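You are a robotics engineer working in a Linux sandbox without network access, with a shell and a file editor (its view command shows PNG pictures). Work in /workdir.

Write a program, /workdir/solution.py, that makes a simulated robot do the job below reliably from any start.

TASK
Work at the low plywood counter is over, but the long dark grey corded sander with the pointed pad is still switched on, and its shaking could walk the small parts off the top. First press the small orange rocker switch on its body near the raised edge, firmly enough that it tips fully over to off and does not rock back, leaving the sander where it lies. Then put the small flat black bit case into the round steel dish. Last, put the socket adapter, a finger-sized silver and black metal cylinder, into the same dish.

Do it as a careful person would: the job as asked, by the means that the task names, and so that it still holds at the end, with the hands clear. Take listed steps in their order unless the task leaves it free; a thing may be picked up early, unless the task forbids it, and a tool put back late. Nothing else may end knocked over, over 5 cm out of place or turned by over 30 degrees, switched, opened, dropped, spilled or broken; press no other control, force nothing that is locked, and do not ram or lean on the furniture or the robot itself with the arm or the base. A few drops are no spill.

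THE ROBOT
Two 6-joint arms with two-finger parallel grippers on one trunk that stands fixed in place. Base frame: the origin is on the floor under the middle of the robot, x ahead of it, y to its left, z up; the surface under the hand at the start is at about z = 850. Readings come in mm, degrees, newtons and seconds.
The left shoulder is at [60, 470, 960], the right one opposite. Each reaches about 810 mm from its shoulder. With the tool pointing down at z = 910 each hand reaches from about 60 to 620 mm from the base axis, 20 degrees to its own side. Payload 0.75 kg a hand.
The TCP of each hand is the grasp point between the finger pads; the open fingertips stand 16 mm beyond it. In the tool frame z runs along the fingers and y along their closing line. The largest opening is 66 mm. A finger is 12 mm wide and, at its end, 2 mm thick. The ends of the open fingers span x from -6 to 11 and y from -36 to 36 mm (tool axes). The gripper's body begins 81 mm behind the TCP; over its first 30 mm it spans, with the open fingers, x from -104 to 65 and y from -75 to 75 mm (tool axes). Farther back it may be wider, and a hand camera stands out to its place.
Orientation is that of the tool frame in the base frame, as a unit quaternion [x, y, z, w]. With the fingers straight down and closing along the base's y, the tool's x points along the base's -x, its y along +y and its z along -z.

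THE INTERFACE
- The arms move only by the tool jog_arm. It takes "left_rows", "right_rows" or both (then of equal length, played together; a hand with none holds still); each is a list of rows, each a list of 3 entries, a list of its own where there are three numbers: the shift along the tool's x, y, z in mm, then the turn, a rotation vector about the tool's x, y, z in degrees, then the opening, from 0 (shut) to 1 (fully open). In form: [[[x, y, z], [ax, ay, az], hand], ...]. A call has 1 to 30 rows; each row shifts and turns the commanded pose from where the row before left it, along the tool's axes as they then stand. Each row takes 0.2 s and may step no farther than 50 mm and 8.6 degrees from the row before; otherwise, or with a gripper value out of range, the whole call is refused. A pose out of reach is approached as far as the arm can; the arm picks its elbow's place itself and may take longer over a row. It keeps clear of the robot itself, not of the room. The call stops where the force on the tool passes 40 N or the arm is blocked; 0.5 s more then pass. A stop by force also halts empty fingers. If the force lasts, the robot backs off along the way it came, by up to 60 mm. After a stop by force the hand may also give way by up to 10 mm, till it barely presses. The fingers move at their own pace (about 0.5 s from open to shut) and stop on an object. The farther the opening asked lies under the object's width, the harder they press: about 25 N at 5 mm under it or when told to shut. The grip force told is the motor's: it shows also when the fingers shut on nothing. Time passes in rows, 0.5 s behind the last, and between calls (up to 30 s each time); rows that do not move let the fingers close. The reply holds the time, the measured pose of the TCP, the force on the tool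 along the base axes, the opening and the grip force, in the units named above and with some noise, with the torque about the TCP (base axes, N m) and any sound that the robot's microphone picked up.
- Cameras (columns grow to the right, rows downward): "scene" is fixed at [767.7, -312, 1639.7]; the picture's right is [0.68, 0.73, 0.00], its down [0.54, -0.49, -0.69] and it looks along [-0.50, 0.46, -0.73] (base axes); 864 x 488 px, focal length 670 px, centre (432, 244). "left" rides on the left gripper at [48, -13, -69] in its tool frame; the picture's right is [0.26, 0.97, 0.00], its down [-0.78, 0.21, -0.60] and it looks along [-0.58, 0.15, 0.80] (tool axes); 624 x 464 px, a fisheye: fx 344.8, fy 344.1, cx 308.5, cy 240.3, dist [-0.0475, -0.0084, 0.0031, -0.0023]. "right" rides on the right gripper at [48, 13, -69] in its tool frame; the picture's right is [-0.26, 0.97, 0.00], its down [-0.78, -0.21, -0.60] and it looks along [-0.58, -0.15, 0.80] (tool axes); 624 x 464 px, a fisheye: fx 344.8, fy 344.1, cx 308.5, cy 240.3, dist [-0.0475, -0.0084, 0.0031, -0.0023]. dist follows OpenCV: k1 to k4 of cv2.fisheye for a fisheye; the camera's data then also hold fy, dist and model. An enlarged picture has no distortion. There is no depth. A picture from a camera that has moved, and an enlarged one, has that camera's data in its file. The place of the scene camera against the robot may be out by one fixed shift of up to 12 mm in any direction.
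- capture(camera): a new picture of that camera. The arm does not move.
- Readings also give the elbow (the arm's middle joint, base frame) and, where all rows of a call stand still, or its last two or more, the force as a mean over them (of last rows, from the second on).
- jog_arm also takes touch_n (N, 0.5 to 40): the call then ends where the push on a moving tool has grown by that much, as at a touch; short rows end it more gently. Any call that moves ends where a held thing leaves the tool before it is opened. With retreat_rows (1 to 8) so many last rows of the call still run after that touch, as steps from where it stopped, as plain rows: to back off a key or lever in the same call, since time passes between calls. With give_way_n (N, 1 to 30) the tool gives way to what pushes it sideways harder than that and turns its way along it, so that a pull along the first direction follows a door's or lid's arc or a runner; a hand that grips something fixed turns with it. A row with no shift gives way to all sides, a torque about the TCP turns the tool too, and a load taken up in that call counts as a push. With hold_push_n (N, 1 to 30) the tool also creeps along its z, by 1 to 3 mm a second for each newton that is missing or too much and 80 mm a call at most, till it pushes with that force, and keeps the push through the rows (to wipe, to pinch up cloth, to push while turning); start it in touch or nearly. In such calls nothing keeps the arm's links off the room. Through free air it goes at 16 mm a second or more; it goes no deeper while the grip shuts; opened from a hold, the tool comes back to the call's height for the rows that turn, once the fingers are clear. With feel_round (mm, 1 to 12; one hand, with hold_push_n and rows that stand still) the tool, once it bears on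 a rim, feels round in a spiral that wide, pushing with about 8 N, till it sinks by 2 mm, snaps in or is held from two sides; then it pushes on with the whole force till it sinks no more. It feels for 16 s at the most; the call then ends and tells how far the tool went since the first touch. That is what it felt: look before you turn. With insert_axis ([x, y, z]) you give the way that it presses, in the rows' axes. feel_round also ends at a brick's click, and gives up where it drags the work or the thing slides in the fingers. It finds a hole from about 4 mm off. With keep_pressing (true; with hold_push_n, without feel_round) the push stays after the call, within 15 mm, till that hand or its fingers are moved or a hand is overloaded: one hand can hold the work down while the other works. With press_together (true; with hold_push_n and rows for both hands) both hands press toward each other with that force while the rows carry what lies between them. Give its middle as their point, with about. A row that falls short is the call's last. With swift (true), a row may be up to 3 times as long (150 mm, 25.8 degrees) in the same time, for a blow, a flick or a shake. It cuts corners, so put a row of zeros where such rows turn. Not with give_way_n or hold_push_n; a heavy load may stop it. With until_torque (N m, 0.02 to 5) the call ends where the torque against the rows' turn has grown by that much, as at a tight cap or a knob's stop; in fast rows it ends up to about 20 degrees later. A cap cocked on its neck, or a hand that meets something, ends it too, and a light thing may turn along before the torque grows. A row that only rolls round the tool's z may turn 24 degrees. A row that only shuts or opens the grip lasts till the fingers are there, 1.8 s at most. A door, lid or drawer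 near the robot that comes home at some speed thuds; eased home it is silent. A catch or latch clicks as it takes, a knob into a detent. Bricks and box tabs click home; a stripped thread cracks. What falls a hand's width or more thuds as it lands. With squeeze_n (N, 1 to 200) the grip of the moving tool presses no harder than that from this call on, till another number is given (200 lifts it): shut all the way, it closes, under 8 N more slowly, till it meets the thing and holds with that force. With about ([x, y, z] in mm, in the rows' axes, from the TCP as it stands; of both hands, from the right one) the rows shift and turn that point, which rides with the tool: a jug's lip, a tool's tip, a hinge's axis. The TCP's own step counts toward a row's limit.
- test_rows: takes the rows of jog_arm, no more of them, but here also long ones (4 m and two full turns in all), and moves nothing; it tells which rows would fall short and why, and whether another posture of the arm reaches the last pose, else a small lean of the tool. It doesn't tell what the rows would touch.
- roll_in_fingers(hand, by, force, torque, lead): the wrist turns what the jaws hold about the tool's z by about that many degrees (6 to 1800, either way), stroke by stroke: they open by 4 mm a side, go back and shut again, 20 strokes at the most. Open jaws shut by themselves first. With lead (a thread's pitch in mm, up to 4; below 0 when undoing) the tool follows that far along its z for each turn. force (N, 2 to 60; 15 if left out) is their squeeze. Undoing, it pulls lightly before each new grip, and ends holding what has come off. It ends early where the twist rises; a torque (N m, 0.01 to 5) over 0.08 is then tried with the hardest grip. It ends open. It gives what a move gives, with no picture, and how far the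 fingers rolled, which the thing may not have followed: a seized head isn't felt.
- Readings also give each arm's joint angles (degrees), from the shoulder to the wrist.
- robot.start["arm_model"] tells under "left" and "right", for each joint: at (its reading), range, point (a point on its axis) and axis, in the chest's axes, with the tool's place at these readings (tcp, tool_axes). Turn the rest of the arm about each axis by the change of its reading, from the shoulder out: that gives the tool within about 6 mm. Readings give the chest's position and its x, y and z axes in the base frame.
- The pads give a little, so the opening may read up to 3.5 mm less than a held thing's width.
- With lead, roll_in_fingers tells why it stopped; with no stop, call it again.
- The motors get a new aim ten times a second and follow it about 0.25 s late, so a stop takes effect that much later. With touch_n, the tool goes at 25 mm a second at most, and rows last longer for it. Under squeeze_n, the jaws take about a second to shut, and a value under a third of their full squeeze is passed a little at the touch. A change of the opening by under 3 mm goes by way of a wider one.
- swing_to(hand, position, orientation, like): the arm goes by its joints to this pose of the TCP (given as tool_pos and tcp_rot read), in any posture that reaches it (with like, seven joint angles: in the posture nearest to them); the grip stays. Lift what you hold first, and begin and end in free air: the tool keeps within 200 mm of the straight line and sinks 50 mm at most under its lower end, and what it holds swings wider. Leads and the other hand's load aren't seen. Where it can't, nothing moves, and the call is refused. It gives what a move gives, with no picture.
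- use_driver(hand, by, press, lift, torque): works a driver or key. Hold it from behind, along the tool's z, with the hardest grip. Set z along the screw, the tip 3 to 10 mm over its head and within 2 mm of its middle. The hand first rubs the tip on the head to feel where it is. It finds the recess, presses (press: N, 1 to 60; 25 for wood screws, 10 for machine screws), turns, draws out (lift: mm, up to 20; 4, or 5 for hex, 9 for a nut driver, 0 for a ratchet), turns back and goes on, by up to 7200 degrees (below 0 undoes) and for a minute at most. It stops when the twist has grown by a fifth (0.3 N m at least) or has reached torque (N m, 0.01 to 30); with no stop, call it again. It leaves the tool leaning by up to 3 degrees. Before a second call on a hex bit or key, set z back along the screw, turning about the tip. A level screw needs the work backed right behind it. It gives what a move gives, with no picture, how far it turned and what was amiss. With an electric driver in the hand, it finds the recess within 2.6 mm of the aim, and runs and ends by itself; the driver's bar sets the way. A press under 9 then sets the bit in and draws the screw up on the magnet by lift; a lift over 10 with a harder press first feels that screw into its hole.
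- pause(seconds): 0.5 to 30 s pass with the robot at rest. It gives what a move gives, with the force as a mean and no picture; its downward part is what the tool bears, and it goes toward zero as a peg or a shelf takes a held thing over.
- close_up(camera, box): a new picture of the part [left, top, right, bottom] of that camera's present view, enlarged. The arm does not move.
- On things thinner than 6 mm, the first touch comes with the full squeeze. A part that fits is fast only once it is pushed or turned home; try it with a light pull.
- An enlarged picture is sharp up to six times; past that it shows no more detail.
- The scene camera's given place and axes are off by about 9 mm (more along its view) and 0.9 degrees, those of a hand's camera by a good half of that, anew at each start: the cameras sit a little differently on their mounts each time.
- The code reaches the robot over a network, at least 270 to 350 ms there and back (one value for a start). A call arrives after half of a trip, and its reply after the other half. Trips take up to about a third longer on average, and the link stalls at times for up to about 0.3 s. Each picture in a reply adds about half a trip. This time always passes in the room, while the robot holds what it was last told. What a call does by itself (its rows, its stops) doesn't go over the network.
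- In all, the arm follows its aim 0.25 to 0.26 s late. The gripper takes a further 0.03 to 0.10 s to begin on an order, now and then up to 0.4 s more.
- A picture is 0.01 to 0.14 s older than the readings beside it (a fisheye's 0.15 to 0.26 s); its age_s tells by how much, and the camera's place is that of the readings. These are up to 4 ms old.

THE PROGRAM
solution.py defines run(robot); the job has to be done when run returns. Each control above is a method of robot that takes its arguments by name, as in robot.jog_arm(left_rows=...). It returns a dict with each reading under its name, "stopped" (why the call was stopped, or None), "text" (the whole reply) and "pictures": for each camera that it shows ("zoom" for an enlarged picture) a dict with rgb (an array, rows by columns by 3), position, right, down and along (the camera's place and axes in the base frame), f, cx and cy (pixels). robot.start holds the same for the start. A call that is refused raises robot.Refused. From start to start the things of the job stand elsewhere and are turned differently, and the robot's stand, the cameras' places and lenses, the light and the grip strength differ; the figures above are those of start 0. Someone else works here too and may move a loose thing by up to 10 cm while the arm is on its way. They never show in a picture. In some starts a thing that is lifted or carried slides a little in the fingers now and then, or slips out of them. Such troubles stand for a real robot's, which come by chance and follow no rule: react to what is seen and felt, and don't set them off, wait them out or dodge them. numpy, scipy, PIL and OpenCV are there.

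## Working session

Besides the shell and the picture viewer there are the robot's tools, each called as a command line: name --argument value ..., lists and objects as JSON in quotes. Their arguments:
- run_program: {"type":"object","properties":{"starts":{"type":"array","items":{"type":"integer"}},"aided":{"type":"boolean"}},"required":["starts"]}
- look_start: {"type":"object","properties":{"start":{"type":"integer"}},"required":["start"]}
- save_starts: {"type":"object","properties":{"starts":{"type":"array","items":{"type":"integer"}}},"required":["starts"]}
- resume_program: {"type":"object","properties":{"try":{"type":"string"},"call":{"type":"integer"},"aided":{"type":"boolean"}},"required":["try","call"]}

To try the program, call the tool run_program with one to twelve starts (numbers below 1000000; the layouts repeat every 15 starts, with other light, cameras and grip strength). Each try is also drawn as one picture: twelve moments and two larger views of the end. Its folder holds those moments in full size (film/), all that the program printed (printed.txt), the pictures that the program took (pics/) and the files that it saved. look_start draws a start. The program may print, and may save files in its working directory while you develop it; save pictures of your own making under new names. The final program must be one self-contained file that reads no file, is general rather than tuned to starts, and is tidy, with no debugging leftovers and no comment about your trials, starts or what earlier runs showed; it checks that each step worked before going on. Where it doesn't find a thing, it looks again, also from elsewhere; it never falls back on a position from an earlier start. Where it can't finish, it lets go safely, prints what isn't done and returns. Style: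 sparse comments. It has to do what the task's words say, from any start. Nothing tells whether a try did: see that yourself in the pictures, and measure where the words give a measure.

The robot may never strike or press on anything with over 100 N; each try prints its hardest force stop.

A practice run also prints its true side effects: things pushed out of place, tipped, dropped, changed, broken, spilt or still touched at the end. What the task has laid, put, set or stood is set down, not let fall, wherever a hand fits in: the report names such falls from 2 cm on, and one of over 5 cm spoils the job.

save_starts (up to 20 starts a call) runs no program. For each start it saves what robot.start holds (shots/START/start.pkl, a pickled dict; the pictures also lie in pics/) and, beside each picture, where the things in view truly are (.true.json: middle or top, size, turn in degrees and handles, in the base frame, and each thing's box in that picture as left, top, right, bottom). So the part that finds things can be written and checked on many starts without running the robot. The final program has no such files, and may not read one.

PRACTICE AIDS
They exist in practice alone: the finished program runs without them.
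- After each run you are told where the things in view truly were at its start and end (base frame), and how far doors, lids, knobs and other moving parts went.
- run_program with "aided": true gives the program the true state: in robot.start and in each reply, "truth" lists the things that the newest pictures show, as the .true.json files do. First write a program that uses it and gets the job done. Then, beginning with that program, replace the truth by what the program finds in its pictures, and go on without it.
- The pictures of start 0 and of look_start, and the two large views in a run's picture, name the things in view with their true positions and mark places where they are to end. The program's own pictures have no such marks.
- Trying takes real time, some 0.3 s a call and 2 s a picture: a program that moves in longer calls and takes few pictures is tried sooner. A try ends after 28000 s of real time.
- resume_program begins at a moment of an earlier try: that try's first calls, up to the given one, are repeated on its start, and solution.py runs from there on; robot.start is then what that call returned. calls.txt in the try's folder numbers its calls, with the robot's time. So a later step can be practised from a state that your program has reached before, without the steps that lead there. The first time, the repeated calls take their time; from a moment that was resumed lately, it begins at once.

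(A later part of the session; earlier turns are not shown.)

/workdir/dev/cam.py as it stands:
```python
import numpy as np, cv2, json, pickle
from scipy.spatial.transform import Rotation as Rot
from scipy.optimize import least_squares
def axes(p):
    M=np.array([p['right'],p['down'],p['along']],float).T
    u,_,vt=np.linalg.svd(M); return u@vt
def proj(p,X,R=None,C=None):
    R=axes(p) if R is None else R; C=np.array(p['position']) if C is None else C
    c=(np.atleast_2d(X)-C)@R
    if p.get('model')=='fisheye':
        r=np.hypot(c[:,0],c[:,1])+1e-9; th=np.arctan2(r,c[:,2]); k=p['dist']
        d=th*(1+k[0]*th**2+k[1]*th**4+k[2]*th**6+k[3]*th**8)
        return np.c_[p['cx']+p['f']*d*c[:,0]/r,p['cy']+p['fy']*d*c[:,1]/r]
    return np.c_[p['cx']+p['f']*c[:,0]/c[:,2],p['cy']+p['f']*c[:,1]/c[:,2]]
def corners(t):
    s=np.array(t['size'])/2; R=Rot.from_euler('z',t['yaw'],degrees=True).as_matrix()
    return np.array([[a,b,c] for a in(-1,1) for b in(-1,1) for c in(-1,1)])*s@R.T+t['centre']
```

run_program --starts '[0]' --aided true

```text
start 0: the program ran to its end; ended at 134 s after 105 calls; force stops 0; side effects: none; picture: runs/003_start0/film.png
truly, at the start (base frame, mm): detail sander switch middle [531.0, 220.0, 899.0], turned to 30.0 degrees (shut 0.0, open 30.0); bit case middle [383.0, -48.0, 858.0], turned 164.0 degrees; steel parts dish middle [344.0, 142.0, 871.0], turned 107.0 degrees; socket adapter middle [214.0, -97.0, 861.0], turned -98.0 degrees; detail sander middle [500.0, 215.0, 883.0], turned -90.0 degrees; laser measure power button middle [570.0, -266.0, 884.0], slid to -0.0 (shut 0.0, open 4.0); laser measure measure button middle [570.0, -290.0, 884.0], slid to -0.0 (shut 0.0, open 4.0); digital level middle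 [495.0, -354.0, 875.0], turned -90.0 degrees; laser measure middle [570.0, -304.0, 864.0], turned -90.0 degrees
truly, at the end (base frame, mm): detail sander switch middle [531.0, 220.0, 899.0], turned to 30.0 degrees (shut 0.0, open 30.0); bit case middle [383.0, -48.0, 858.0], turned 164.0 degrees; steel parts dish middle [344.0, 142.0, 871.0], turned 107.0 degrees; socket adapter middle [214.0, -97.0, 861.0], turned -98.0 degrees; detail sander middle [500.0, 215.0, 883.0], turned -90.0 degrees; digital level power button middle [495.0, -277.0, 906.0], slid to -0.0 (shut 0.0, open 4.0); digital level middle [495.0, -354.0, 875.0], turned -90.0 degrees; laser measure power button middle [570.0, -266.0, 884.0], slid to -0.0 (shut 0.0, open 4.0); laser measure measure button middle [570.0, -290.0, 884.0], slid to -0.0 (shut 0.0, open 4.0); laser measure middle [570.0, -304.0, 864.0], turned -90.0 degrees
truly, parts that move: detail sander switch turns from 0 (shut) to 30 (open) degrees: 30 at the start, 30 to 30 on the way, 30 at the end; laser measure power button slides from 0 (shut) to 4 (open) mm: -0 at the start, -0 to -0 on the way, -0 at the end; laser measure measure button slides from 0 (shut) to 4 (open) mm: -0 at the start, -0 to -0 on the way, -0 at the end; moisture meter power button slides from 0 (shut) to 4 (open) mm: -0 at the start, -0 to -0 on the way, -0 at the end; digital level power button slides from 0 (shut) to 4 (open) mm: -0 at the start, -0 to -0 on the way, -0 at the end
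80.] at [344.3 141.4 988.2] e [ 0.3 -0.6  8.2] er [-0.5 -0.5  0. ] F [ 1.3 -1.2  7. ] w 66.0  
67 left cmd [343.7 142.6 971.8] at [343.7 141.8 980.1] e [ 0.  -0.8  8.3] er [-0.6 -0.5  0. ] F [ 3.1 -2.8  6.5] w 66.0  
69 left cmd [344. 142. 980.] at [342.4 143.4 981.7] e [-1.6  1.4  1.7] er [0.1 0.1 0.1] F [-11.8  14.4  -6. ] w 66.0  
70 left cmd [345.6 140.6 978.3] at [343.  142.6 981.7] e [-2.6  2.   3.4] er [ 0.1  0.1 -0. ] F [-11.   12.8  -4. ] w 66.0  
72 left cmd [300. 142. 980.] at [301.6 140.5 971.7] e [ 1.6 -1.5 -8.3] er [ 1.2  0.9 -0. ] F [ 11.9 -15.6   3.6] w 66.0  
73 left cmd [298.4 143.5 988.3] at [298.6 143.5 976.6] e [  0.2   0.  -11.7] er [ 1.5  1.1 -0. ] F [ 4.2 -5.6 -6.1] w 66.0  
75 left cmd [ 300.  350. 1040.] at [ 301.   348.  1038.1] e [ 1.  -2.  -1.9] er [-0.1  0.3 -0.9] F [13.2 -6.4  3.9] w 66.0  
77 right cmd [383. -48. 978.] at [384.1 -51.1 982.3] e [ 1.1 -3.1  4.3] er [ 0.5 -0.1  0.3] F [-17.2 -22.7  -8.2] w 66.0  
78 right cmd [381.9 -44.9 973.7] at [382.  -46.9 977.8] e [ 0.1 -2.   4.1] er [0.2 0.1 0.3] F [-15.4 -22.8  -6.2] w 66.0  
81 right cmd [383. -48. 928.] at [382.9 -46.8 929.2] e [-0.1  1.2  1.2] er [ 0.5 -0.1  0. ] F [6.8 9.5 4.7] w 66.0  
82 right cmd [383.1 -49.2 926.8] at [382.6 -47.9 925.3] e [-0.5  1.3 -1.5] er [0.4 0.1 0. ] F [ 8.1 11.5  4.9] w 66.0  
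85 right cmd [383. -48. 898.] at [383.9 -46.7 906.9] e [0.9 1.3 8.9] er [ 1.  -0.4  0. ] F [3.  4.1 6.5] w 66.0  
86 right cmd [382.1 -49.3 889.1] at [382.4 -48.2 897.3] e [0.3 1.1 8.2] er [ 1.  -0.4  0. ] F [4.3 5.  5.1] w 66.0  
89 right cmd [383. -48. 978.] at [381.4 -48.1 969.6] e [-1.6 -0.1 -8.4] er [-0.5  0.6  0.1] F [ -8.4 -12.7  -7.5] w 66.0  
91 right cmd [214. -97. 981.] at [214.5 -95.5 975.1] e [ 0.5  1.5 -5.9] er [-0.9  0.4 -0.4] F [ 8.5 17.1  2.7] w 66.0  
92 right cmd [213.5 -98.5 986.9] at [213.6 -97.5 978. ] e [ 0.1  1.  -8.9] er [-1.   0.5 -0.2] F [ 3.6  8.2 -4.4] w 66.0  
95 right cmd [214. -97. 931.] at [214.5 -95.3 940.3] e [0.5 1.7 9.3] er [ 0.9 -0.4 -0.2] F [1.1 2.9 6.6] w 66.0  
96 right cmd [213.5 -98.7 921.7] at [213.7 -96.8 929.7] e [0.2 1.9 8. ] er [ 0.9 -0.4 -0.2] F [1.3 3.1 6.7] w 66.0  
99 right cmd [214. -97. 901.] at [214.6 -94.7 909.7] e [0.6 2.3 8.7] er [ 0.9 -0.4 -0.1] F [1.1 3.5 6.5] w 66.0  
100 right cmd [213.4 -99.3 892.3] at [213.6 -97.1 900.9] e [0.2 2.2 8.6] er [ 0.9 -0.4 -0.1] F [0.8 1.7 6.3] w 66.0  
103 right cmd [214. -97. 981.] at [212.7 -99.6 969.2] e [ -1.3  -2.6 -11.8] er [-1.5  0.5 -0.1] F [ 0.8 -1.8 -9.4] w 66.0
```

```bash
cd /workdir/runs/003_start0; head -36 printed.txt; ls pics/*.png | xargs -n1 basename | tr '\n' ' '; cat > /workdir/dev/mont.py <<'E'
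import sys,cv2,numpy as np,os
def mont(ims,cols,w,out,labels=None):
    ims=[cv2.resize(i,(w,int(i.shape[0]*w/i.shape[1])),interpolation=cv2.INTER_AREA) for i in ims]
    ims=[cv2.cvtColor(i,cv2.COLOR_GRAY2BGR) if i.ndim==2 else i for i in ims]
    if labels:
        for i,l in zip(ims,labels): cv2.putText(i,str(l),(4,16),0,.55,(0,0,0),3);cv2.putText(i,str(l),(4,16),0,.55,(0,255,255),1)
    rows=[]
    for k in range(0,len(ims),cols):
        r=ims[k:k+cols]; h=max(i.shape[0] for i in r); row=np.zeros((h,w*cols,3),np.uint8)
        for j,i in enumerate(r): row[:i.shape[0],j*w:(j+1)*w]=i
        rows.append(row)
    cv2.imwrite(out,np.vstack(rows))
if __name__=='__main__':
    fs=sys.argv[4:]
    mont([cv2.imread(f) for f in fs],int(sys.argv[2]),int(sys.argv[3]),sys.argv[1],[os.path.basename(f)[:-4] for f in fs])
E
python3 /workdir/dev/mont.py /workdir/dev/v.png 4 400 $(ls pics/*zoom.png | head -7); python3 /workdir/dev/mont.py /workdir/dev/v2.png 2 800 $(ls pics/*zoom.png | sed -n 9,12p)
```

```text
1 right cmd [ 330. -200.  960.] at [ 330.5 -198.6  954.5] e [ 0.5  1.4 -5.5] er [-0.2  0.9 -0.1] F [11.6 12.7  0.3] w 66.0  
2 right cmd [ 330. -200.  960.] at [ 330.6 -199.1  954.6] e [ 0.6  0.9 -5.4] er [-0.2  1.   0. ] F [ 8.1  8.1 -2.5] w 66.0  
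6 right cmd [ 330. -200.  960.] at [ 330.7 -199.6  954.8] e [ 0.7  0.4 -5.2] er [-0.2  1.  -0.1] F [11.3 11.4  0.5] w 40.0  
10 right cmd [ 330. -200.  960.] at [ 330.4 -199.9  954.9] e [ 0.4  0.1 -5.1] er [-0.2  1.  -0.1] F [ 9.3 10.   1.3] w 20.0  
14 right cmd [ 330. -200.  960.] at [ 330.2 -200.6  954.8] e [ 0.2 -0.6 -5.2] er [-0.2  1.  -0.1] F [ 8.   7.8 -1.6] w 0.0  
17 right cmd [ 330. -130.  960.] at [ 329.  -131.3  963.7] e [-1.  -1.3  3.7] er [0.5 0.1 0.3] F [-10.7 -13.5  -5.4] w 0.0  
19 right cmd [ 330. -130.  960.] at [ 329.2 -131.3  963.9] e [-0.8 -1.3  3.9] er [0.8 0.5 0.2] F [ -4.4 -14.7  -0.8] w 0.0  
22 right cmd [ 330. -130.  960.] at [ 329.  -130.8  963. ] e [-1.  -0.8  3. ] er [ 0.9 -0.1 -0.2] F [-4.4 -9.8 -1.9] w 0.0  
25 right cmd [ 300. -250. 1020.] at [ 300.8 -249.5 1016.5] e [ 0.8  0.5 -3.5] er [-0.3  0.6  0.7] F [11. 10.  4.] w 66.0  
26 left cmd [ 480.  220. 1040.] at [ 477.   221.6 1042.6] e [-3.   1.6  2.6] er [0.1 0.1 0.3] F [-22.1  13.1 -10.6] w 66.0  
27 left cmd [ 483.   218.4 1037.4] at [ 480.1  220.4 1039. ] e [-2.9  2.   1.6] er [0.2 0.3 0.3] F [-20.7  12.2  -9. ] w 66.0  
30 left cmd [540. 220. 990.] at [537.4 220.6 990.9] e [-2.6  0.6  0.9] er [-0.2  0.1  0.2] F [-29.2  14.8 -10.1] w 66.0  
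31 left cmd [542.6 219.4 989.1] at [541.3 220.1 989.9] e [-1.3  0.7  0.8] er [-0.2  0.1  0.2] F [-30.4  15.2  -9.7] w 66.0  
34 left cmd [540. 220. 950.] at [540.4 221.2 937.3] e [  0.4   1.2 -12.7] er [0.3 1.3 0.3] F [ 23.  -11.9   3.4] w 66.0  
35 left cmd [539.6 218.8 962.7] at [538.3 221.2 945.9] e [ -1.3   2.4 -16.8] er [0.6 1.8 0.2] F [-8.6  3.9 -8.2] w 66.0  
38 left cmd [540. 220. 960.] at [539.9 220.2 950.9] e [-0.1  0.2 -9.1] er [0.3 1.3 0.2] F [16.6 -8.5  3.9] w 66.0  
39 left cmd [540.1 219.8 969.1] at [538.9 220.5 959.2] e [-1.2  0.7 -9.9] er [0.5 1.4 0.1] F [-15.3   8.1  -8.2] w 66.0  
42 left cmd [540. 220. 960.] at [541.1 219.6 951.6] e [ 1.1 -0.4 -8.4] er [0.1 0.9 0.3] F [ 21.1 -10.7   5.9] w 66.0  
43 left cmd [538.9 220.4 968.4] at [538.5 220.9 952.8] e [ -0.4   0.5 -15.6] er [0.5 1.6 0.2] F [-7.3  4.  -8.4] w 66.0  
46 left cmd [545. 220. 970.] at [545.9 219.9 952.6] e [  0.9  -0.1 -17.4] er [ 0.6  1.9 -0.1] F [27.4 -9.3  1.2] w 66.0  
47 left cmd [544.1 220.1 987.4] at [542.2 219.4 966.1] e [ -1.9  -0.7 -21.3] er [ 0.2  2.5 -0.1] F [-2.   0.8 -9.5] w 66.0  
50 left cmd [545. 220. 970.] at [545.8 219.4 962.9] e [ 0.8 -0.6 -7.1] er [-0.1  0.7 -0.5] F [11.  -2.7  1.5] w 66.0  
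51 left cmd [544.2 220.6 977.1] at [543.3 220.  962.4] e [ -0.9  -0.6 -14.7] er [ 0.1  1.7 -0.1] F [-4.3  2.  -7.8] w 66.0  
54 left cmd [520. 220. 970.] at [518.2 219.9 972.4] e [-1.8 -0.1  2.4] er [-0.2  0.1 -0.3] F [-23.1  13.6  -6.7] w 66.0  
55 left cmd [521.8 220.1 967.6] at [519.3 219.7 969.8] e [-2.5 -0.4  2.2] er [-0.2  0.3 -0.1] F [-13.3   7.3  -2.6] w 66.0  
58 left cmd [520. 220. 970.] at [519.7 219.7 969.9] e [-0.3 -0.3 -0.1] er [-0.2  0.4 -0.5] F [-6.2  3.5 -0.8] w 66.0  
59 left cmd [520.3 220.3 970.1] at [519.8 220.  969.8] e [-0.5 -0.3 -0.3] er [-0.1  0.2 -0.1] F [-1.6  0.7  0.3] w 66.0  
62 left cmd [ 400.  250. 1040.] at [ 402.7  247.9 1031.7] e [ 2.7 -2.1 -8.3] er [0.5 1.1 0.5] F [ 17.4 -11.    3.9] w 66.0  
63 left cmd [ 344.  142. 1040.] at [ 341.7  144.9 1042. ] e [-2.3  2.9  2. ] er [0.  0.1 0. ] F [-12.3  15.1  -8.9] w 66.0  
64 left cmd [ 346.3  139.1 1038. ] at [ 343.6  141.9 1039.7] e [-2.7  2.8  1.7] er [0.1 0.1 0. ] F [-12.3  13.8  -6.8] w 66.0  
66 left cmd [344. 142. 980.] at [344.3 141.4 988.2] e [ 0.3 -0.6  8.2] er [-0.5 -0.5  0. ] F [ 1.3 -1.2  7. ] w 66.0  
67 left cmd [343.7 142.6 971.8] at [343.7 141.8 980.1] e [ 0.  -0.8  8.3] er [-0.6 -0.5  0. ] F [ 3.1 -2.8  6.5] w 66.0  
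69 left cmd [344. 142. 980.] at [342.4 143.4 981.7] e [-1.6  1.4  1.7] er [0.1 0.1 0.1] F [-11.8  14.4  -6. ] w 66.0  
70 left cmd [345.6 140.6 978.3] at [343.  142.6 981.7] e [-2.6  2.   3.4] er [ 0.1  0.1 -0. ] F [-11.   12.8  -4. ] w 66.0  
72 left cmd [300. 142. 980.] at [301.6 140.5 971.7] e [ 1.6 -1.5 -8.3] er [ 1.2  0.9 -0. ] F [ 11.9 -15.6   3.6] w 66.0  
73 left cmd [298.4 143.5 988.3] at [298.6 143.5 976.6] e [  0.2   0.  -11.7] er [ 1.5  1.1 -0. ] F [ 4.2 -5.6 -6.1] w 66.0  
000_left.png 000_right.png 000_scene.png 003_right.png 004_zoom.png 005_zoom.png 008_right.png 009_zoom.png 010_zoom.png 013_right.png 014_zoom.png 015_zoom.png 017_right.png 018_zoom.png 021_zoom.png 023_zoom.png 024_zoom.png 027_zoom.png 028_zoom.png 033_left.png 034_zoom.png 038_left.png 039_zoom.png 042_left.png 043_zoom.png 047_left.png 048_zoom.png 052_left.png 053_zoom.png 057_left.png 058_zoom.png 062_left.png 063_zoom.png 067_left.png 068_zoom.png 072_left.png 073_zoom.png 078_left.png 082_left.png 086_left.png 089_left.png 092_zoom.png 095_right.png 096_zoom.png 100_right.png 101_zoom.png 105_right.png 106_zoom.png 108_zoom.png 112_right.png 113_zoom.png 116_right.png 117_zoom.png 121_right.png 122_zoom.png 124_zoom.png 125_zoom.png 
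```

View /workdir/dev/v.png

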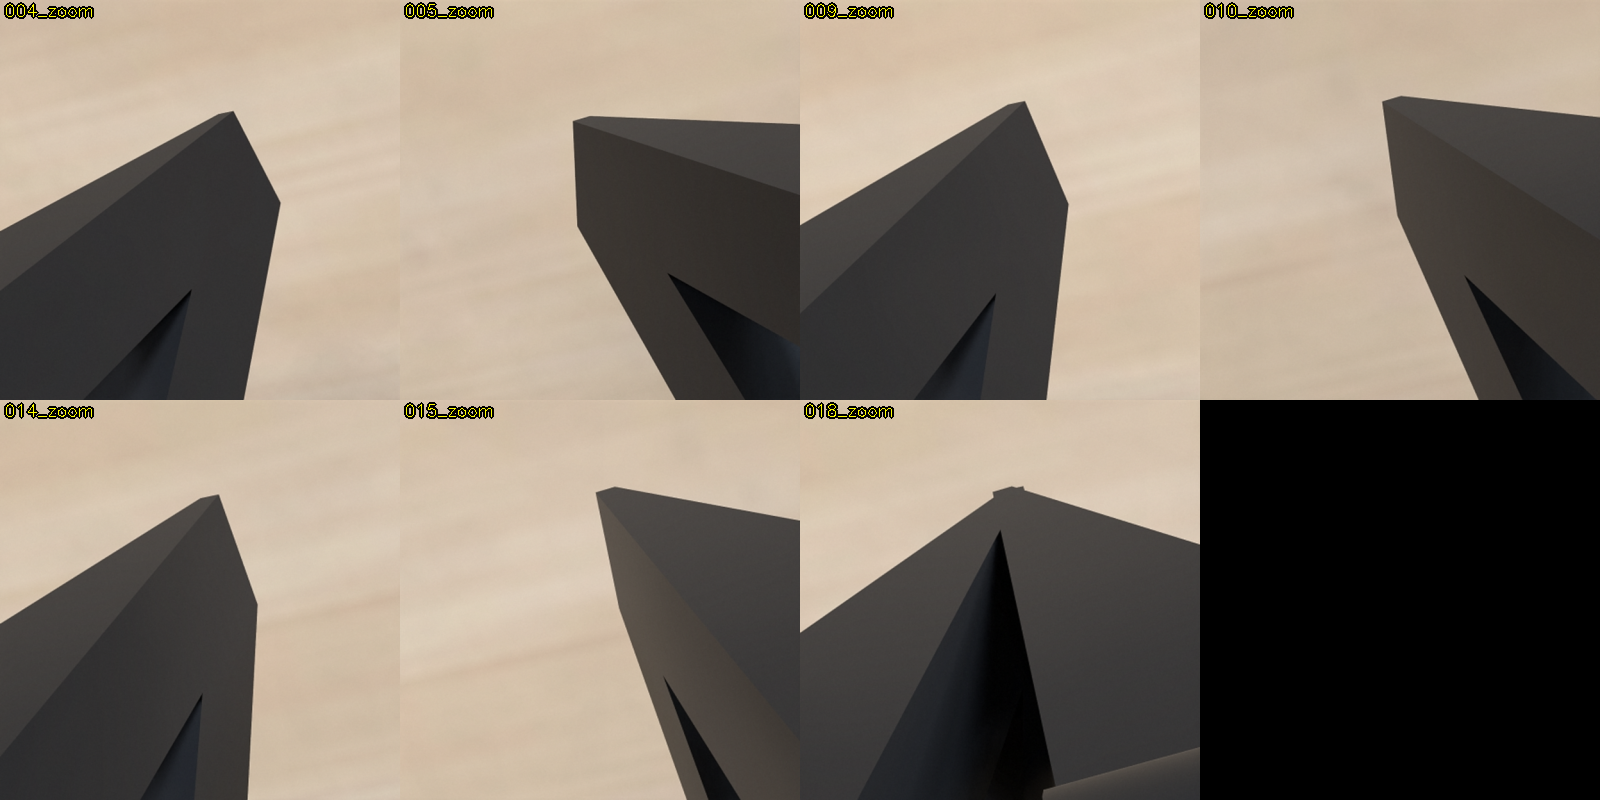

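View /workdir/dev/v2.png

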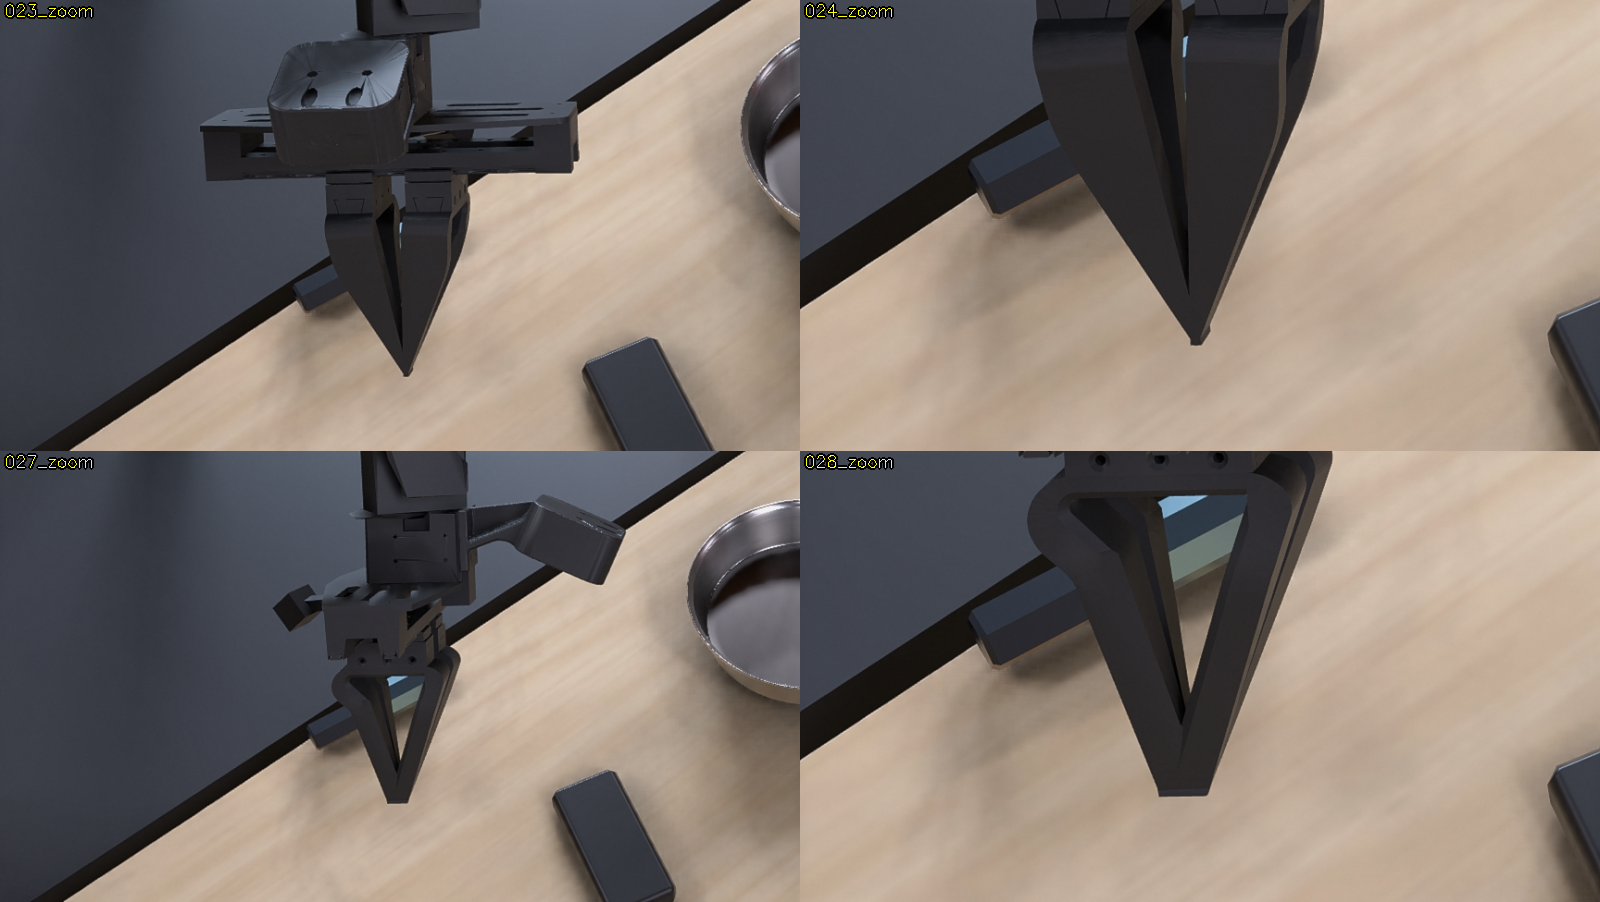

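```bash
cd /workdir/runs/003_start0/pics; python3 /workdir/dev/mont.py /workdir/dev/v.png 5 380 033_left.png 038_left.png 042_left.png 047_left.png 052_left.png 034_zoom.png 039_zoom.png 043_zoom.png 048_zoom.png 053_zoom.png 057_left.png 062_left.png 067_left.png 072_left.png 082_left.png 058_zoom.png 063_zoom.png 068_zoom.png 073_zoom.png 089_left.png;  python3 /workdir/dev/mont.py /workdir/dev/v2.png 4 450 095_right.png 105_right.png 112_right.png 121_right.png 096_zoom.png 106_zoom.png 113_zoom.png 122_zoom.png 092_zoom.png 108_zoom.png 124_zoom.png 125_zoom.png
```

```text
(no output)
```

View /workdir/dev/v.png

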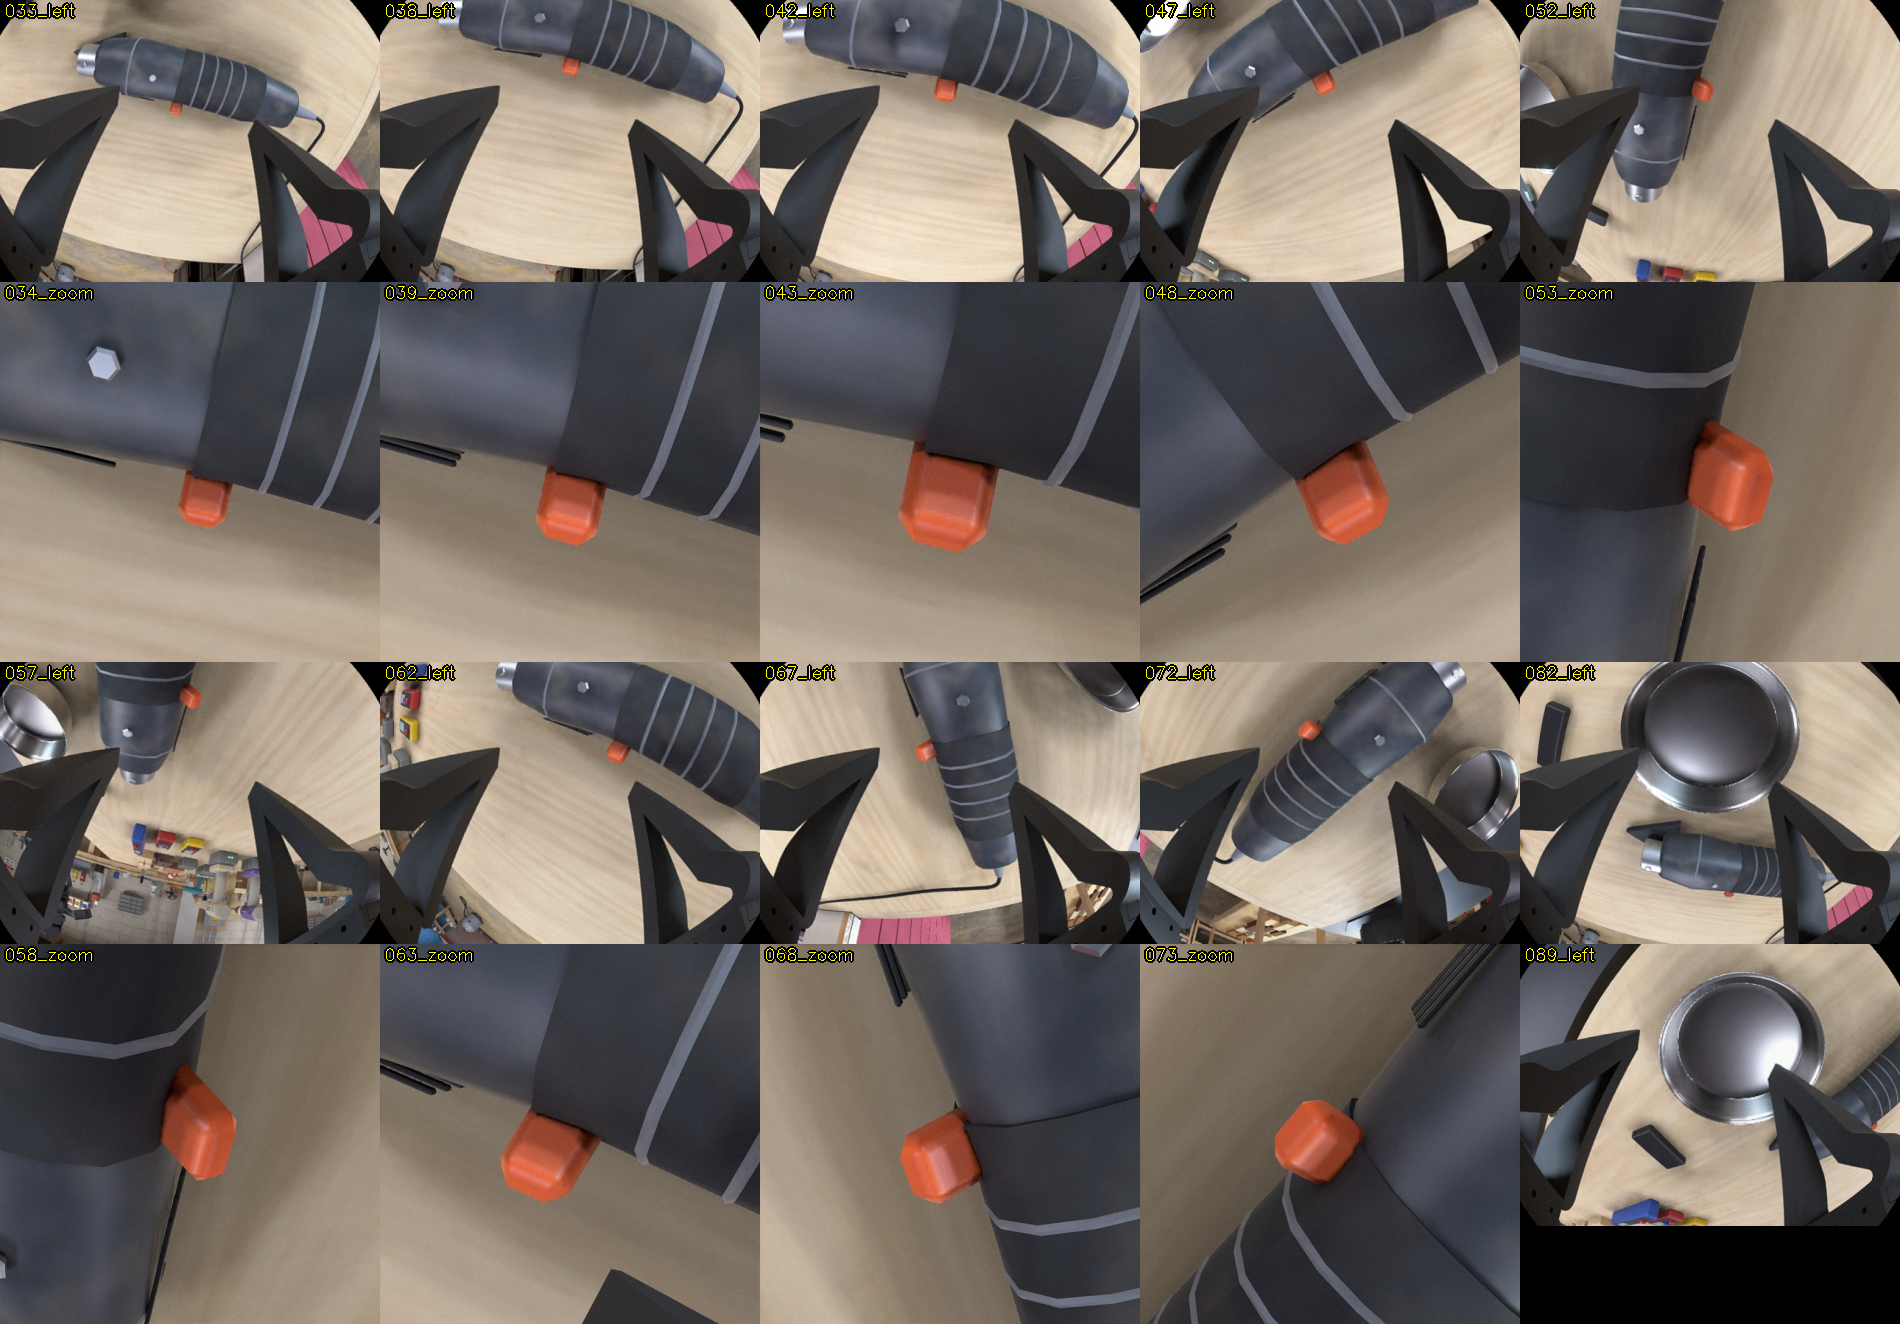

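View /workdir/dev/v2.png

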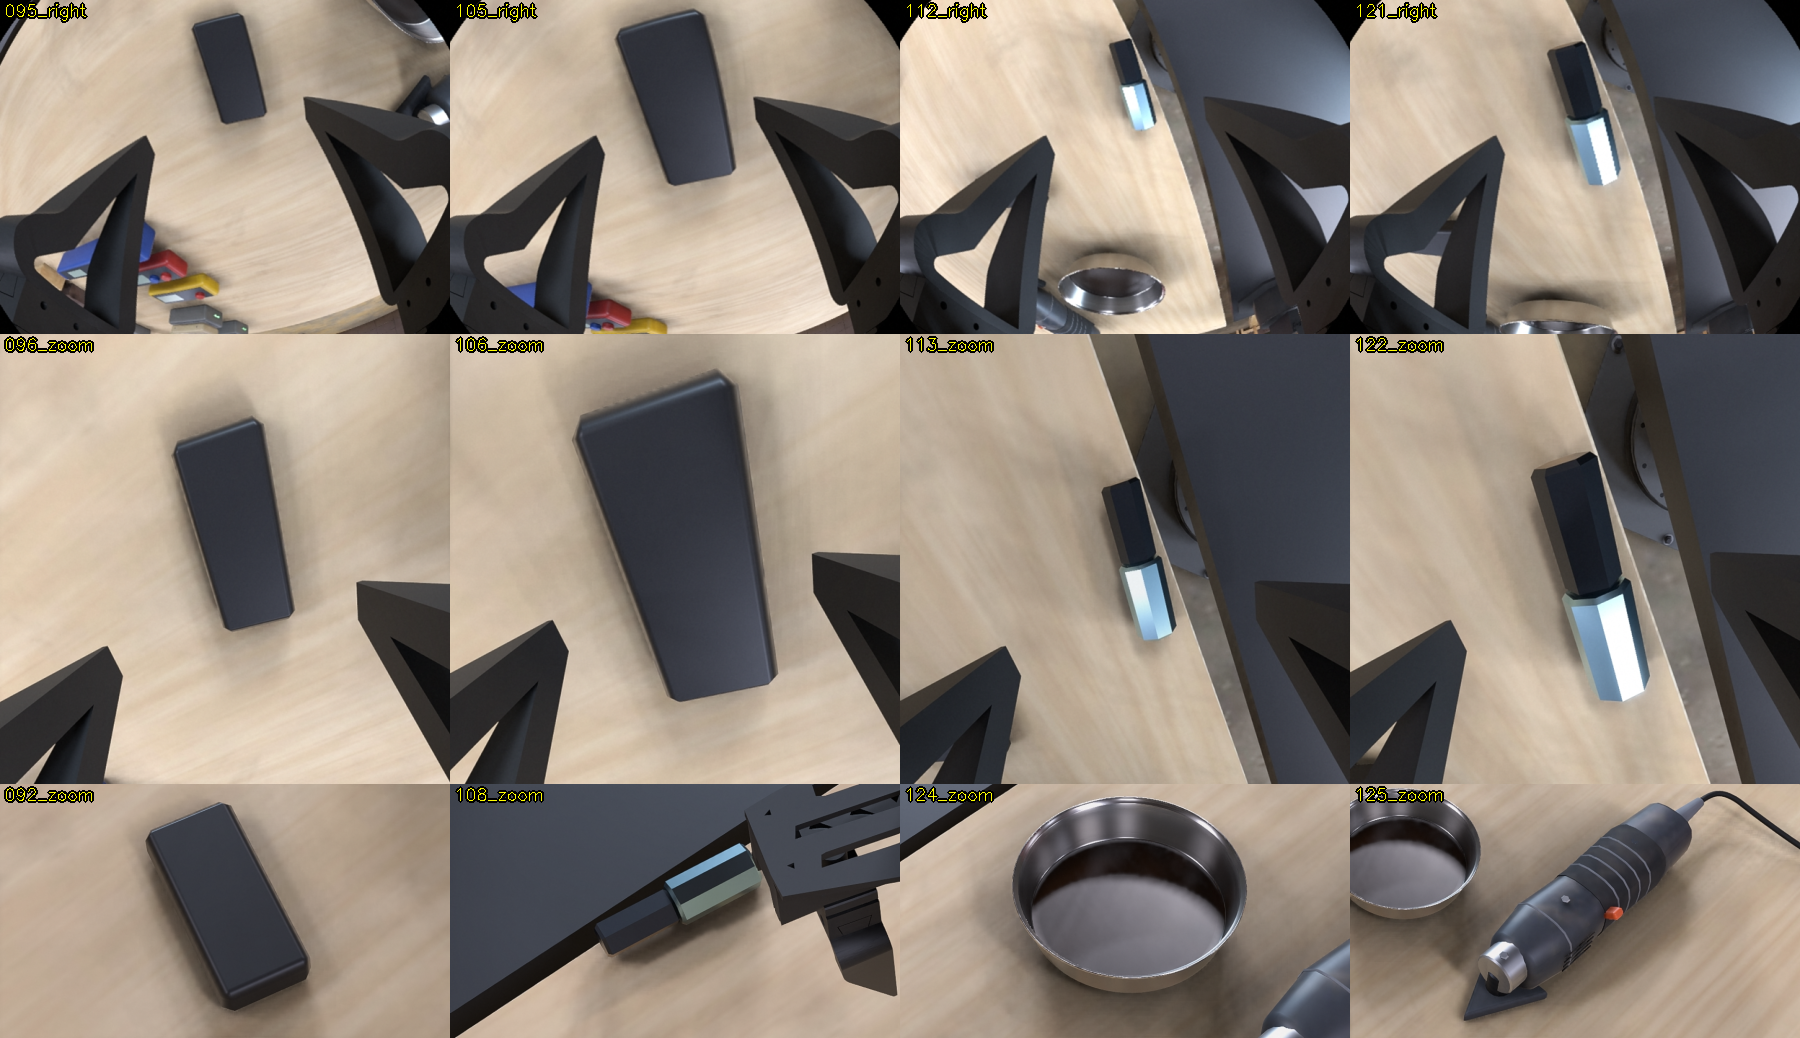

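```bash
cd /workdir; cat > dev/fing.py <<'E'
import sys; sys.path.insert(0,'dev')
from cam import *
np.set_printoptions(precision=2,suppress=True,linewidth=200)
L=pickle.load(open('runs/003_start0/log.pkl','rb'))
obs=[]
for n,k,o in L[:14]:
    if 'right_tool_pos' in o: P=np.array(o['right_tool_pos']);R=Rot.from_quat(o['right_tcp_rot']).as_matrix();w=o['right_grip_width']
    if n=='close_up':
        p=o['pictures']['zoom']; g=p['rgb'].mean(2)
        m=(g<125).astype(np.uint8); c=max(cv2.findContours(m,0,1)[0],key=len)
        a=cv2.approxPolyDP(c,1.5,True)[:,0]
        Rm=R.T@axes(p); C=R.T@(p['position']-P)
        d=np.c_[(a[:,0]+.5-p['cx'])/p['f'],(a[:,1]+.5-p['cy'])/p['f'],np.ones(len(a))]@Rm.T
        X=C+d*((16-C[2])/d[:,2:])
        print(w,C,k,p['f'],p['cx'],p['cy'],Rm[:,2]); 
        for u,x in zip(a,X): print('   ',u,x)
for i in range(0,20,4):
  d=pickle.load(open(f'shots/{i}/start.pkl','rb'))
  for h in('left','right'):
    p=d['pictures'][h];P=np.array(d[h+'_tool_pos']);R=Rot.from_quat(d[h+'_tcp_rot']).as_matrix()
    print(i,h,R.T@(p['position']-P),(R.T@axes(p)).T.ravel().round(3).tolist())
E
python3 dev/fing.py
```

```text
66.0 [ 47.57  11.62 -70.4 ] {'camera': 'right', 'box': [146, 164, 250, 268]} 1752.4 925.2 452.0 [-0.58 -0.15  0.8 ]
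    [363 173] [ 11.8 -29.6  16. ]
    [334 181] [ 11.76 -31.35  16.  ]
    [  0 360] [  6.03 -55.73  16.  ]
    [  0 623] [-12.45 -67.43  16.  ]
    [380 622] [-18.87 -43.13  16.  ]
    [437 316] [  2.2  -29.53  16.  ]
66.0 [ 47.57  11.52 -70.4 ] {'camera': 'right', 'box': [372, 112, 476, 216]} 1620.3 -302.8 725.2 [-0.58 -0.15  0.8 ]
    [271 188] [11.98 33.97 16.  ]
    [270 211] [10.73 33.85 16.  ]
    [277 354] [ 2.26 33.81 16.  ]
    [429 622] [-18.76  42.24  16.  ]
    [623 623] [-22.03  54.17  16.  ]
    [623 194] [ 6.8  52.17 16.  ]
    [295 181] [12.04 35.23 16.  ]
40.0 [ 47.79  11.62 -70.2 ] {'camera': 'right', 'box': [186, 154, 290, 258]} 1889.9 725.2 516.6 [-0.58 -0.15  0.8 ]
    [350 158] [ 12.06 -16.98  16.  ]
    [322 164] [ 12.11 -18.45  16.  ]
    [  0 351] [  6.32 -39.18  16.  ]
    [  0 623] [-10.82 -48.17  16.  ]
    [384 623] [-16.67 -26.18  16.  ]
    [418 317] [  2.57 -16.9   16.  ]
40.0 [ 47.8   11.52 -70.3 ] {'camera': 'right', 'box': [327, 122, 431, 226]} 1837.7 -98.7 699.4 [-0.58 -0.15  0.8 ]
    [285 158] [12.26 21.37 16.  ]
    [308 337] [ 2.62 21.24 16.  ]
    [434 623] [-16.89  25.91  16.  ]
    [623 623] [-19.66  36.29  16.  ]
    [623 183] [ 6.82 37.04 16.  ]
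    [311 150] [12.33 22.63 16.  ]
20.0 [ 47.69  11.62 -70.2 ] {'camera': 'right', 'box': [219, 146, 323, 250]} 1956.1 538.2 567.0 [-0.58 -0.15  0.8 ]
    [341 148] [11.96 -7.3  16.  ]
    [312 153] [12.07 -8.71 16.  ]
    [  0 349] [  5.98 -27.44  16.  ]
    [  0 623] [-10.38 -34.77  16.  ]
    [385 623] [-15.94 -13.91  16.  ]
    [401 318] [ 2.46 -7.27 16.  ]
20.0 [ 47.79  11.52 -70.2 ] {'camera': 'right', 'box': [290, 130, 394, 234]} 1926.5 110.5 659.1 [-0.58 -0.15  0.8 ]
    [306 144] [12.28 11.73 16.  ]
    [342 325] [ 2.69 11.61 16.  ]
    [447 623] [-16.64  13.82  16.  ]
    [623 623] [-19.13  23.19  16.  ]
    [623 188] [ 6.31 25.77 16.  ]
    [340 136] [12.25 13.33 16.  ]
    [332 136] [12.35 12.97 16.  ]
0 left [ 48.39 -12.44 -69.21] [0.256, 0.967, -0.002, -0.776, 0.204, -0.596, -0.576, 0.154, 0.803]
0 right [ 47.4   11.55 -70.26] [-0.257, 0.967, -0.001, -0.776, -0.207, -0.595, -0.576, -0.152, 0.803]
4 left [ 48.33 -13.24 -68.92] [0.255, 0.967, 0.002, -0.776, 0.206, -0.596, -0.576, 0.15, 0.803]
4 right [ 46.38  12.8  -70.35] [-0.257, 0.966, 0.003, -0.776, -0.205, -0.597, -0.576, -0.155, 0.802]
8 left [ 48.12 -13.22 -69.25] [0.256, 0.967, 0.001, -0.776, 0.207, -0.596, -0.576, 0.152, 0.803]
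8 right [ 47.05  13.05 -70.27] [-0.257, 0.966, 0.001, -0.777, -0.206, -0.595, -0.574, -0.154, 0.804]
12 left [ 47.11 -12.41 -68.95] [0.257, 0.966, -0.001, -0.777, 0.206, -0.595, -0.575, 0.154, 0.804]
12 right [ 49.02  12.94 -70.31] [-0.255, 0.967, 0.001, -0.776, -0.204, -0.597, -0.577, -0.153, 0.802]
16 left [ 47.93 -13.34 -69.03] [0.256, 0.967, -0.0, -0.775, 0.205, -0.598, -0.578, 0.153, 0.802]
16 right [ 47.18  13.02 -70.03] [-0.258, 0.966, -0.001, -0.775, -0.207, -0.597, -0.577, -0.153, 0.802]
```

save_starts --starts '[20,21,22,23,24,25,26,27,28,29,30,31,32,33,34,35,36,37,38,39]'

```text
shots/20: start.pkl, pics/000_scene.true.json, pics/000_right.true.json, pics/000_left.true.json
shots/21: start.pkl, pics/000_scene.true.json, pics/000_right.true.json, pics/000_left.true.json
shots/22: start.pkl, pics/000_scene.true.json, pics/000_right.true.json, pics/000_left.true.json
shots/23: start.pkl, pics/000_scene.true.json, pics/000_right.true.json, pics/000_left.true.json
shots/24: start.pkl, pics/000_scene.true.json, pics/000_right.true.json, pics/000_left.true.json
shots/25: start.pkl, pics/000_scene.true.json, pics/000_right.true.json, pics/000_left.true.json
shots/26: start.pkl, pics/000_scene.true.json, pics/000_right.true.json, pics/000_left.true.json
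shots/27: start.pkl, pics/000_scene.true.json, pics/000_right.true.json, pics/000_left.true.json
shots/28: start.pkl, pics/000_scene.true.json, pics/000_right.true.json, pics/000_left.true.json
shots/29: start.pkl, pics/000_scene.true.json, pics/000_right.true.json, pics/000_left.true.json
shots/30: start.pkl, pics/000_scene.true.json, pics/000_right.true.json, pics/000_left.true.json
shots/31: start.pkl, pics/000_scene.true.json, pics/000_right.true.json, pics/000_left.true.json
shots/32: start.pkl, pics/000_scene.true.json, pics/000_right.true.json, pics/000_left.true.json
shots/33: start.pkl, pics/000_scene.true.json, pics/000_right.true.json, pics/000_left.true.json
shots/34: start.pkl, pics/000_scene.true.json, pics/000_right.true.json, pics/000_left.true.json
shots/35: start.pkl, pics/000_scene.true.json, pics/000_right.true.json, pics/000_left.true.json
shots/36: start.pkl, pics/000_scene.true.json, pics/000_right.true.json, pics/000_left.true.json
shots/37: start.pkl, pics/000_scene.true.json, pics/000_right.true.json, pics/000_left.true.json
shots/38: start.pkl, pics/000_scene.true.json, pics/000_right.true.json, pics/000_left.true.json
shots/39: start.pkl, pics/000_scene.true.json, pics/000_right.true.json, pics/000_left.true.json
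```

save_starts --starts '[40,41,42,43,44,45,46,47,48,49,50,51,52,53,54,55,56,57,58,59]'

```text
shots/40: start.pkl, pics/000_scene.true.json, pics/000_right.true.json, pics/000_left.true.json
shots/41: start.pkl, pics/000_scene.true.json, pics/000_right.true.json, pics/000_left.true.json
shots/42: start.pkl, pics/000_scene.true.json, pics/000_right.true.json, pics/000_left.true.json
shots/43: start.pkl, pics/000_scene.true.json, pics/000_right.true.json, pics/000_left.true.json
shots/44: start.pkl, pics/000_scene.true.json, pics/000_right.true.json, pics/000_left.true.json
shots/45: start.pkl, pics/000_scene.true.json, pics/000_right.true.json, pics/000_left.true.json
shots/46: start.pkl, pics/000_scene.true.json, pics/000_right.true.json, pics/000_left.true.json
shots/47: start.pkl, pics/000_scene.true.json, pics/000_right.true.json, pics/000_left.true.json
shots/48: start.pkl, pics/000_scene.true.json, pics/000_right.true.json, pics/000_left.true.json
shots/49: start.pkl, pics/000_scene.true.json, pics/000_right.true.json, pics/000_left.true.json
shots/50: start.pkl, pics/000_scene.true.json, pics/000_right.true.json, pics/000_left.true.json
shots/51: start.pkl, pics/000_scene.true.json, pics/000_right.true.json, pics/000_left.true.json
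shots/52: start.pkl, pics/000_scene.true.json, pics/000_right.true.json, pics/000_left.true.json
shots/53: start.pkl, pics/000_scene.true.json, pics/000_right.true.json, pics/000_left.true.json
shots/54: start.pkl, pics/000_scene.true.json, pics/000_right.true.json, pics/000_left.true.json
shots/55: start.pkl, pics/000_scene.true.json, pics/000_right.true.json, pics/000_left.true.json
shots/56: start.pkl, pics/000_scene.true.json, pics/000_right.true.json, pics/000_left.true.json
shots/57: start.pkl, pics/000_scene.true.json, pics/000_right.true.json, pics/000_left.true.json
shots/58: start.pkl, pics/000_scene.true.json, pics/000_right.true.json, pics/000_left.true.json
shots/59: start.pkl, pics/000_scene.true.json, pics/000_right.true.json, pics/000_left.true.json
```

```bash
cd /workdir; cat > dev/feat.py <<'E'
import sys; sys.path.insert(0,'dev')
from cam import *; from mont import mont
def feats(p):
    rgb=cv2.GaussianBlur(p['rgb'].astype(np.float32),(0,0),0.7)
    lg=np.log(rgb+12); lum=lg.mean(2); warm=lg[...,0]-lg[...,2]; tint=lg[...,1]-(lg[...,0]+lg[...,2])/2
    F=np.dstack([lum,warm,tint])
    g=np.mgrid[220:640:8,-300:420:8].reshape(2,-1).T; u=proj(p,np.c_[g,np.full(len(g),850)]).round().astype(int)
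    H,W=lum.shape; u=u[(u[:,0]>=0)&(u[:,0]<W)&(u[:,1]>=0)&(u[:,1]<H)]
    s=F[u[:,1],u[:,0]]; s=s[s[:,0]>np.percentile(s[:,0],85)-0.35]; ref=np.median(s,0)
    D=F-ref
    m=((D[...,0]>-0.55)&(abs(D[...,1])<0.13)&(abs(D[...,2])<0.05)).astype(np.float32)
    loc=cv2.GaussianBlur(D*m[...,None],(0,0),20)/(cv2.GaussianBlur(m,(0,0),20)[...,None]+0.02)
    return D-loc,ref
if __name__=='__main__':
  ims=[];lab=[]
  for i,c in [(9,'scene'),(10,'scene'),(2,'scene'),(7,'right'),(7,'left')]:
    p=pickle.load(open(f'shots/{i}/start.pkl','rb'))['pictures'][c]
    D,ref=feats(p)
    ims+=[p['rgb'][...,::-1].copy(),cv2.applyColorMap(np.clip(-D[...,0]/1.5*255,0,255).astype(np.uint8),cv2.COLORMAP_TURBO),cv2.applyColorMap(np.clip(128-D[...,1]/.4*128,0,255).astype(np.uint8),cv2.COLORMAP_TURBO)]; lab+=[i,'dark 0..1.5','cool -.4...4']
  mont(ims,3,560,'dev/v.png',lab)
  for c in ('scene','right'):
    R=np.array([feats(pickle.load(open(f'shots/{i}/start.pkl','rb'))['pictures'][c])[1] for i in range(60)])
    print(c,R.min(0),R.argmin(0),R.max(0),R.argmax(0))
E
python3 dev/feat.py
```

```text
scene [4.7861905e+00 1.5166545e-01 2.4051666e-03] [10 28  9] [5.47083    0.43599176 0.05365801] [27  4 10]
right [ 5.082904    0.04659319 -0.0202508 ] [54  7 23] [5.4966354  0.40466452 0.07704449] [27 31  7]
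```

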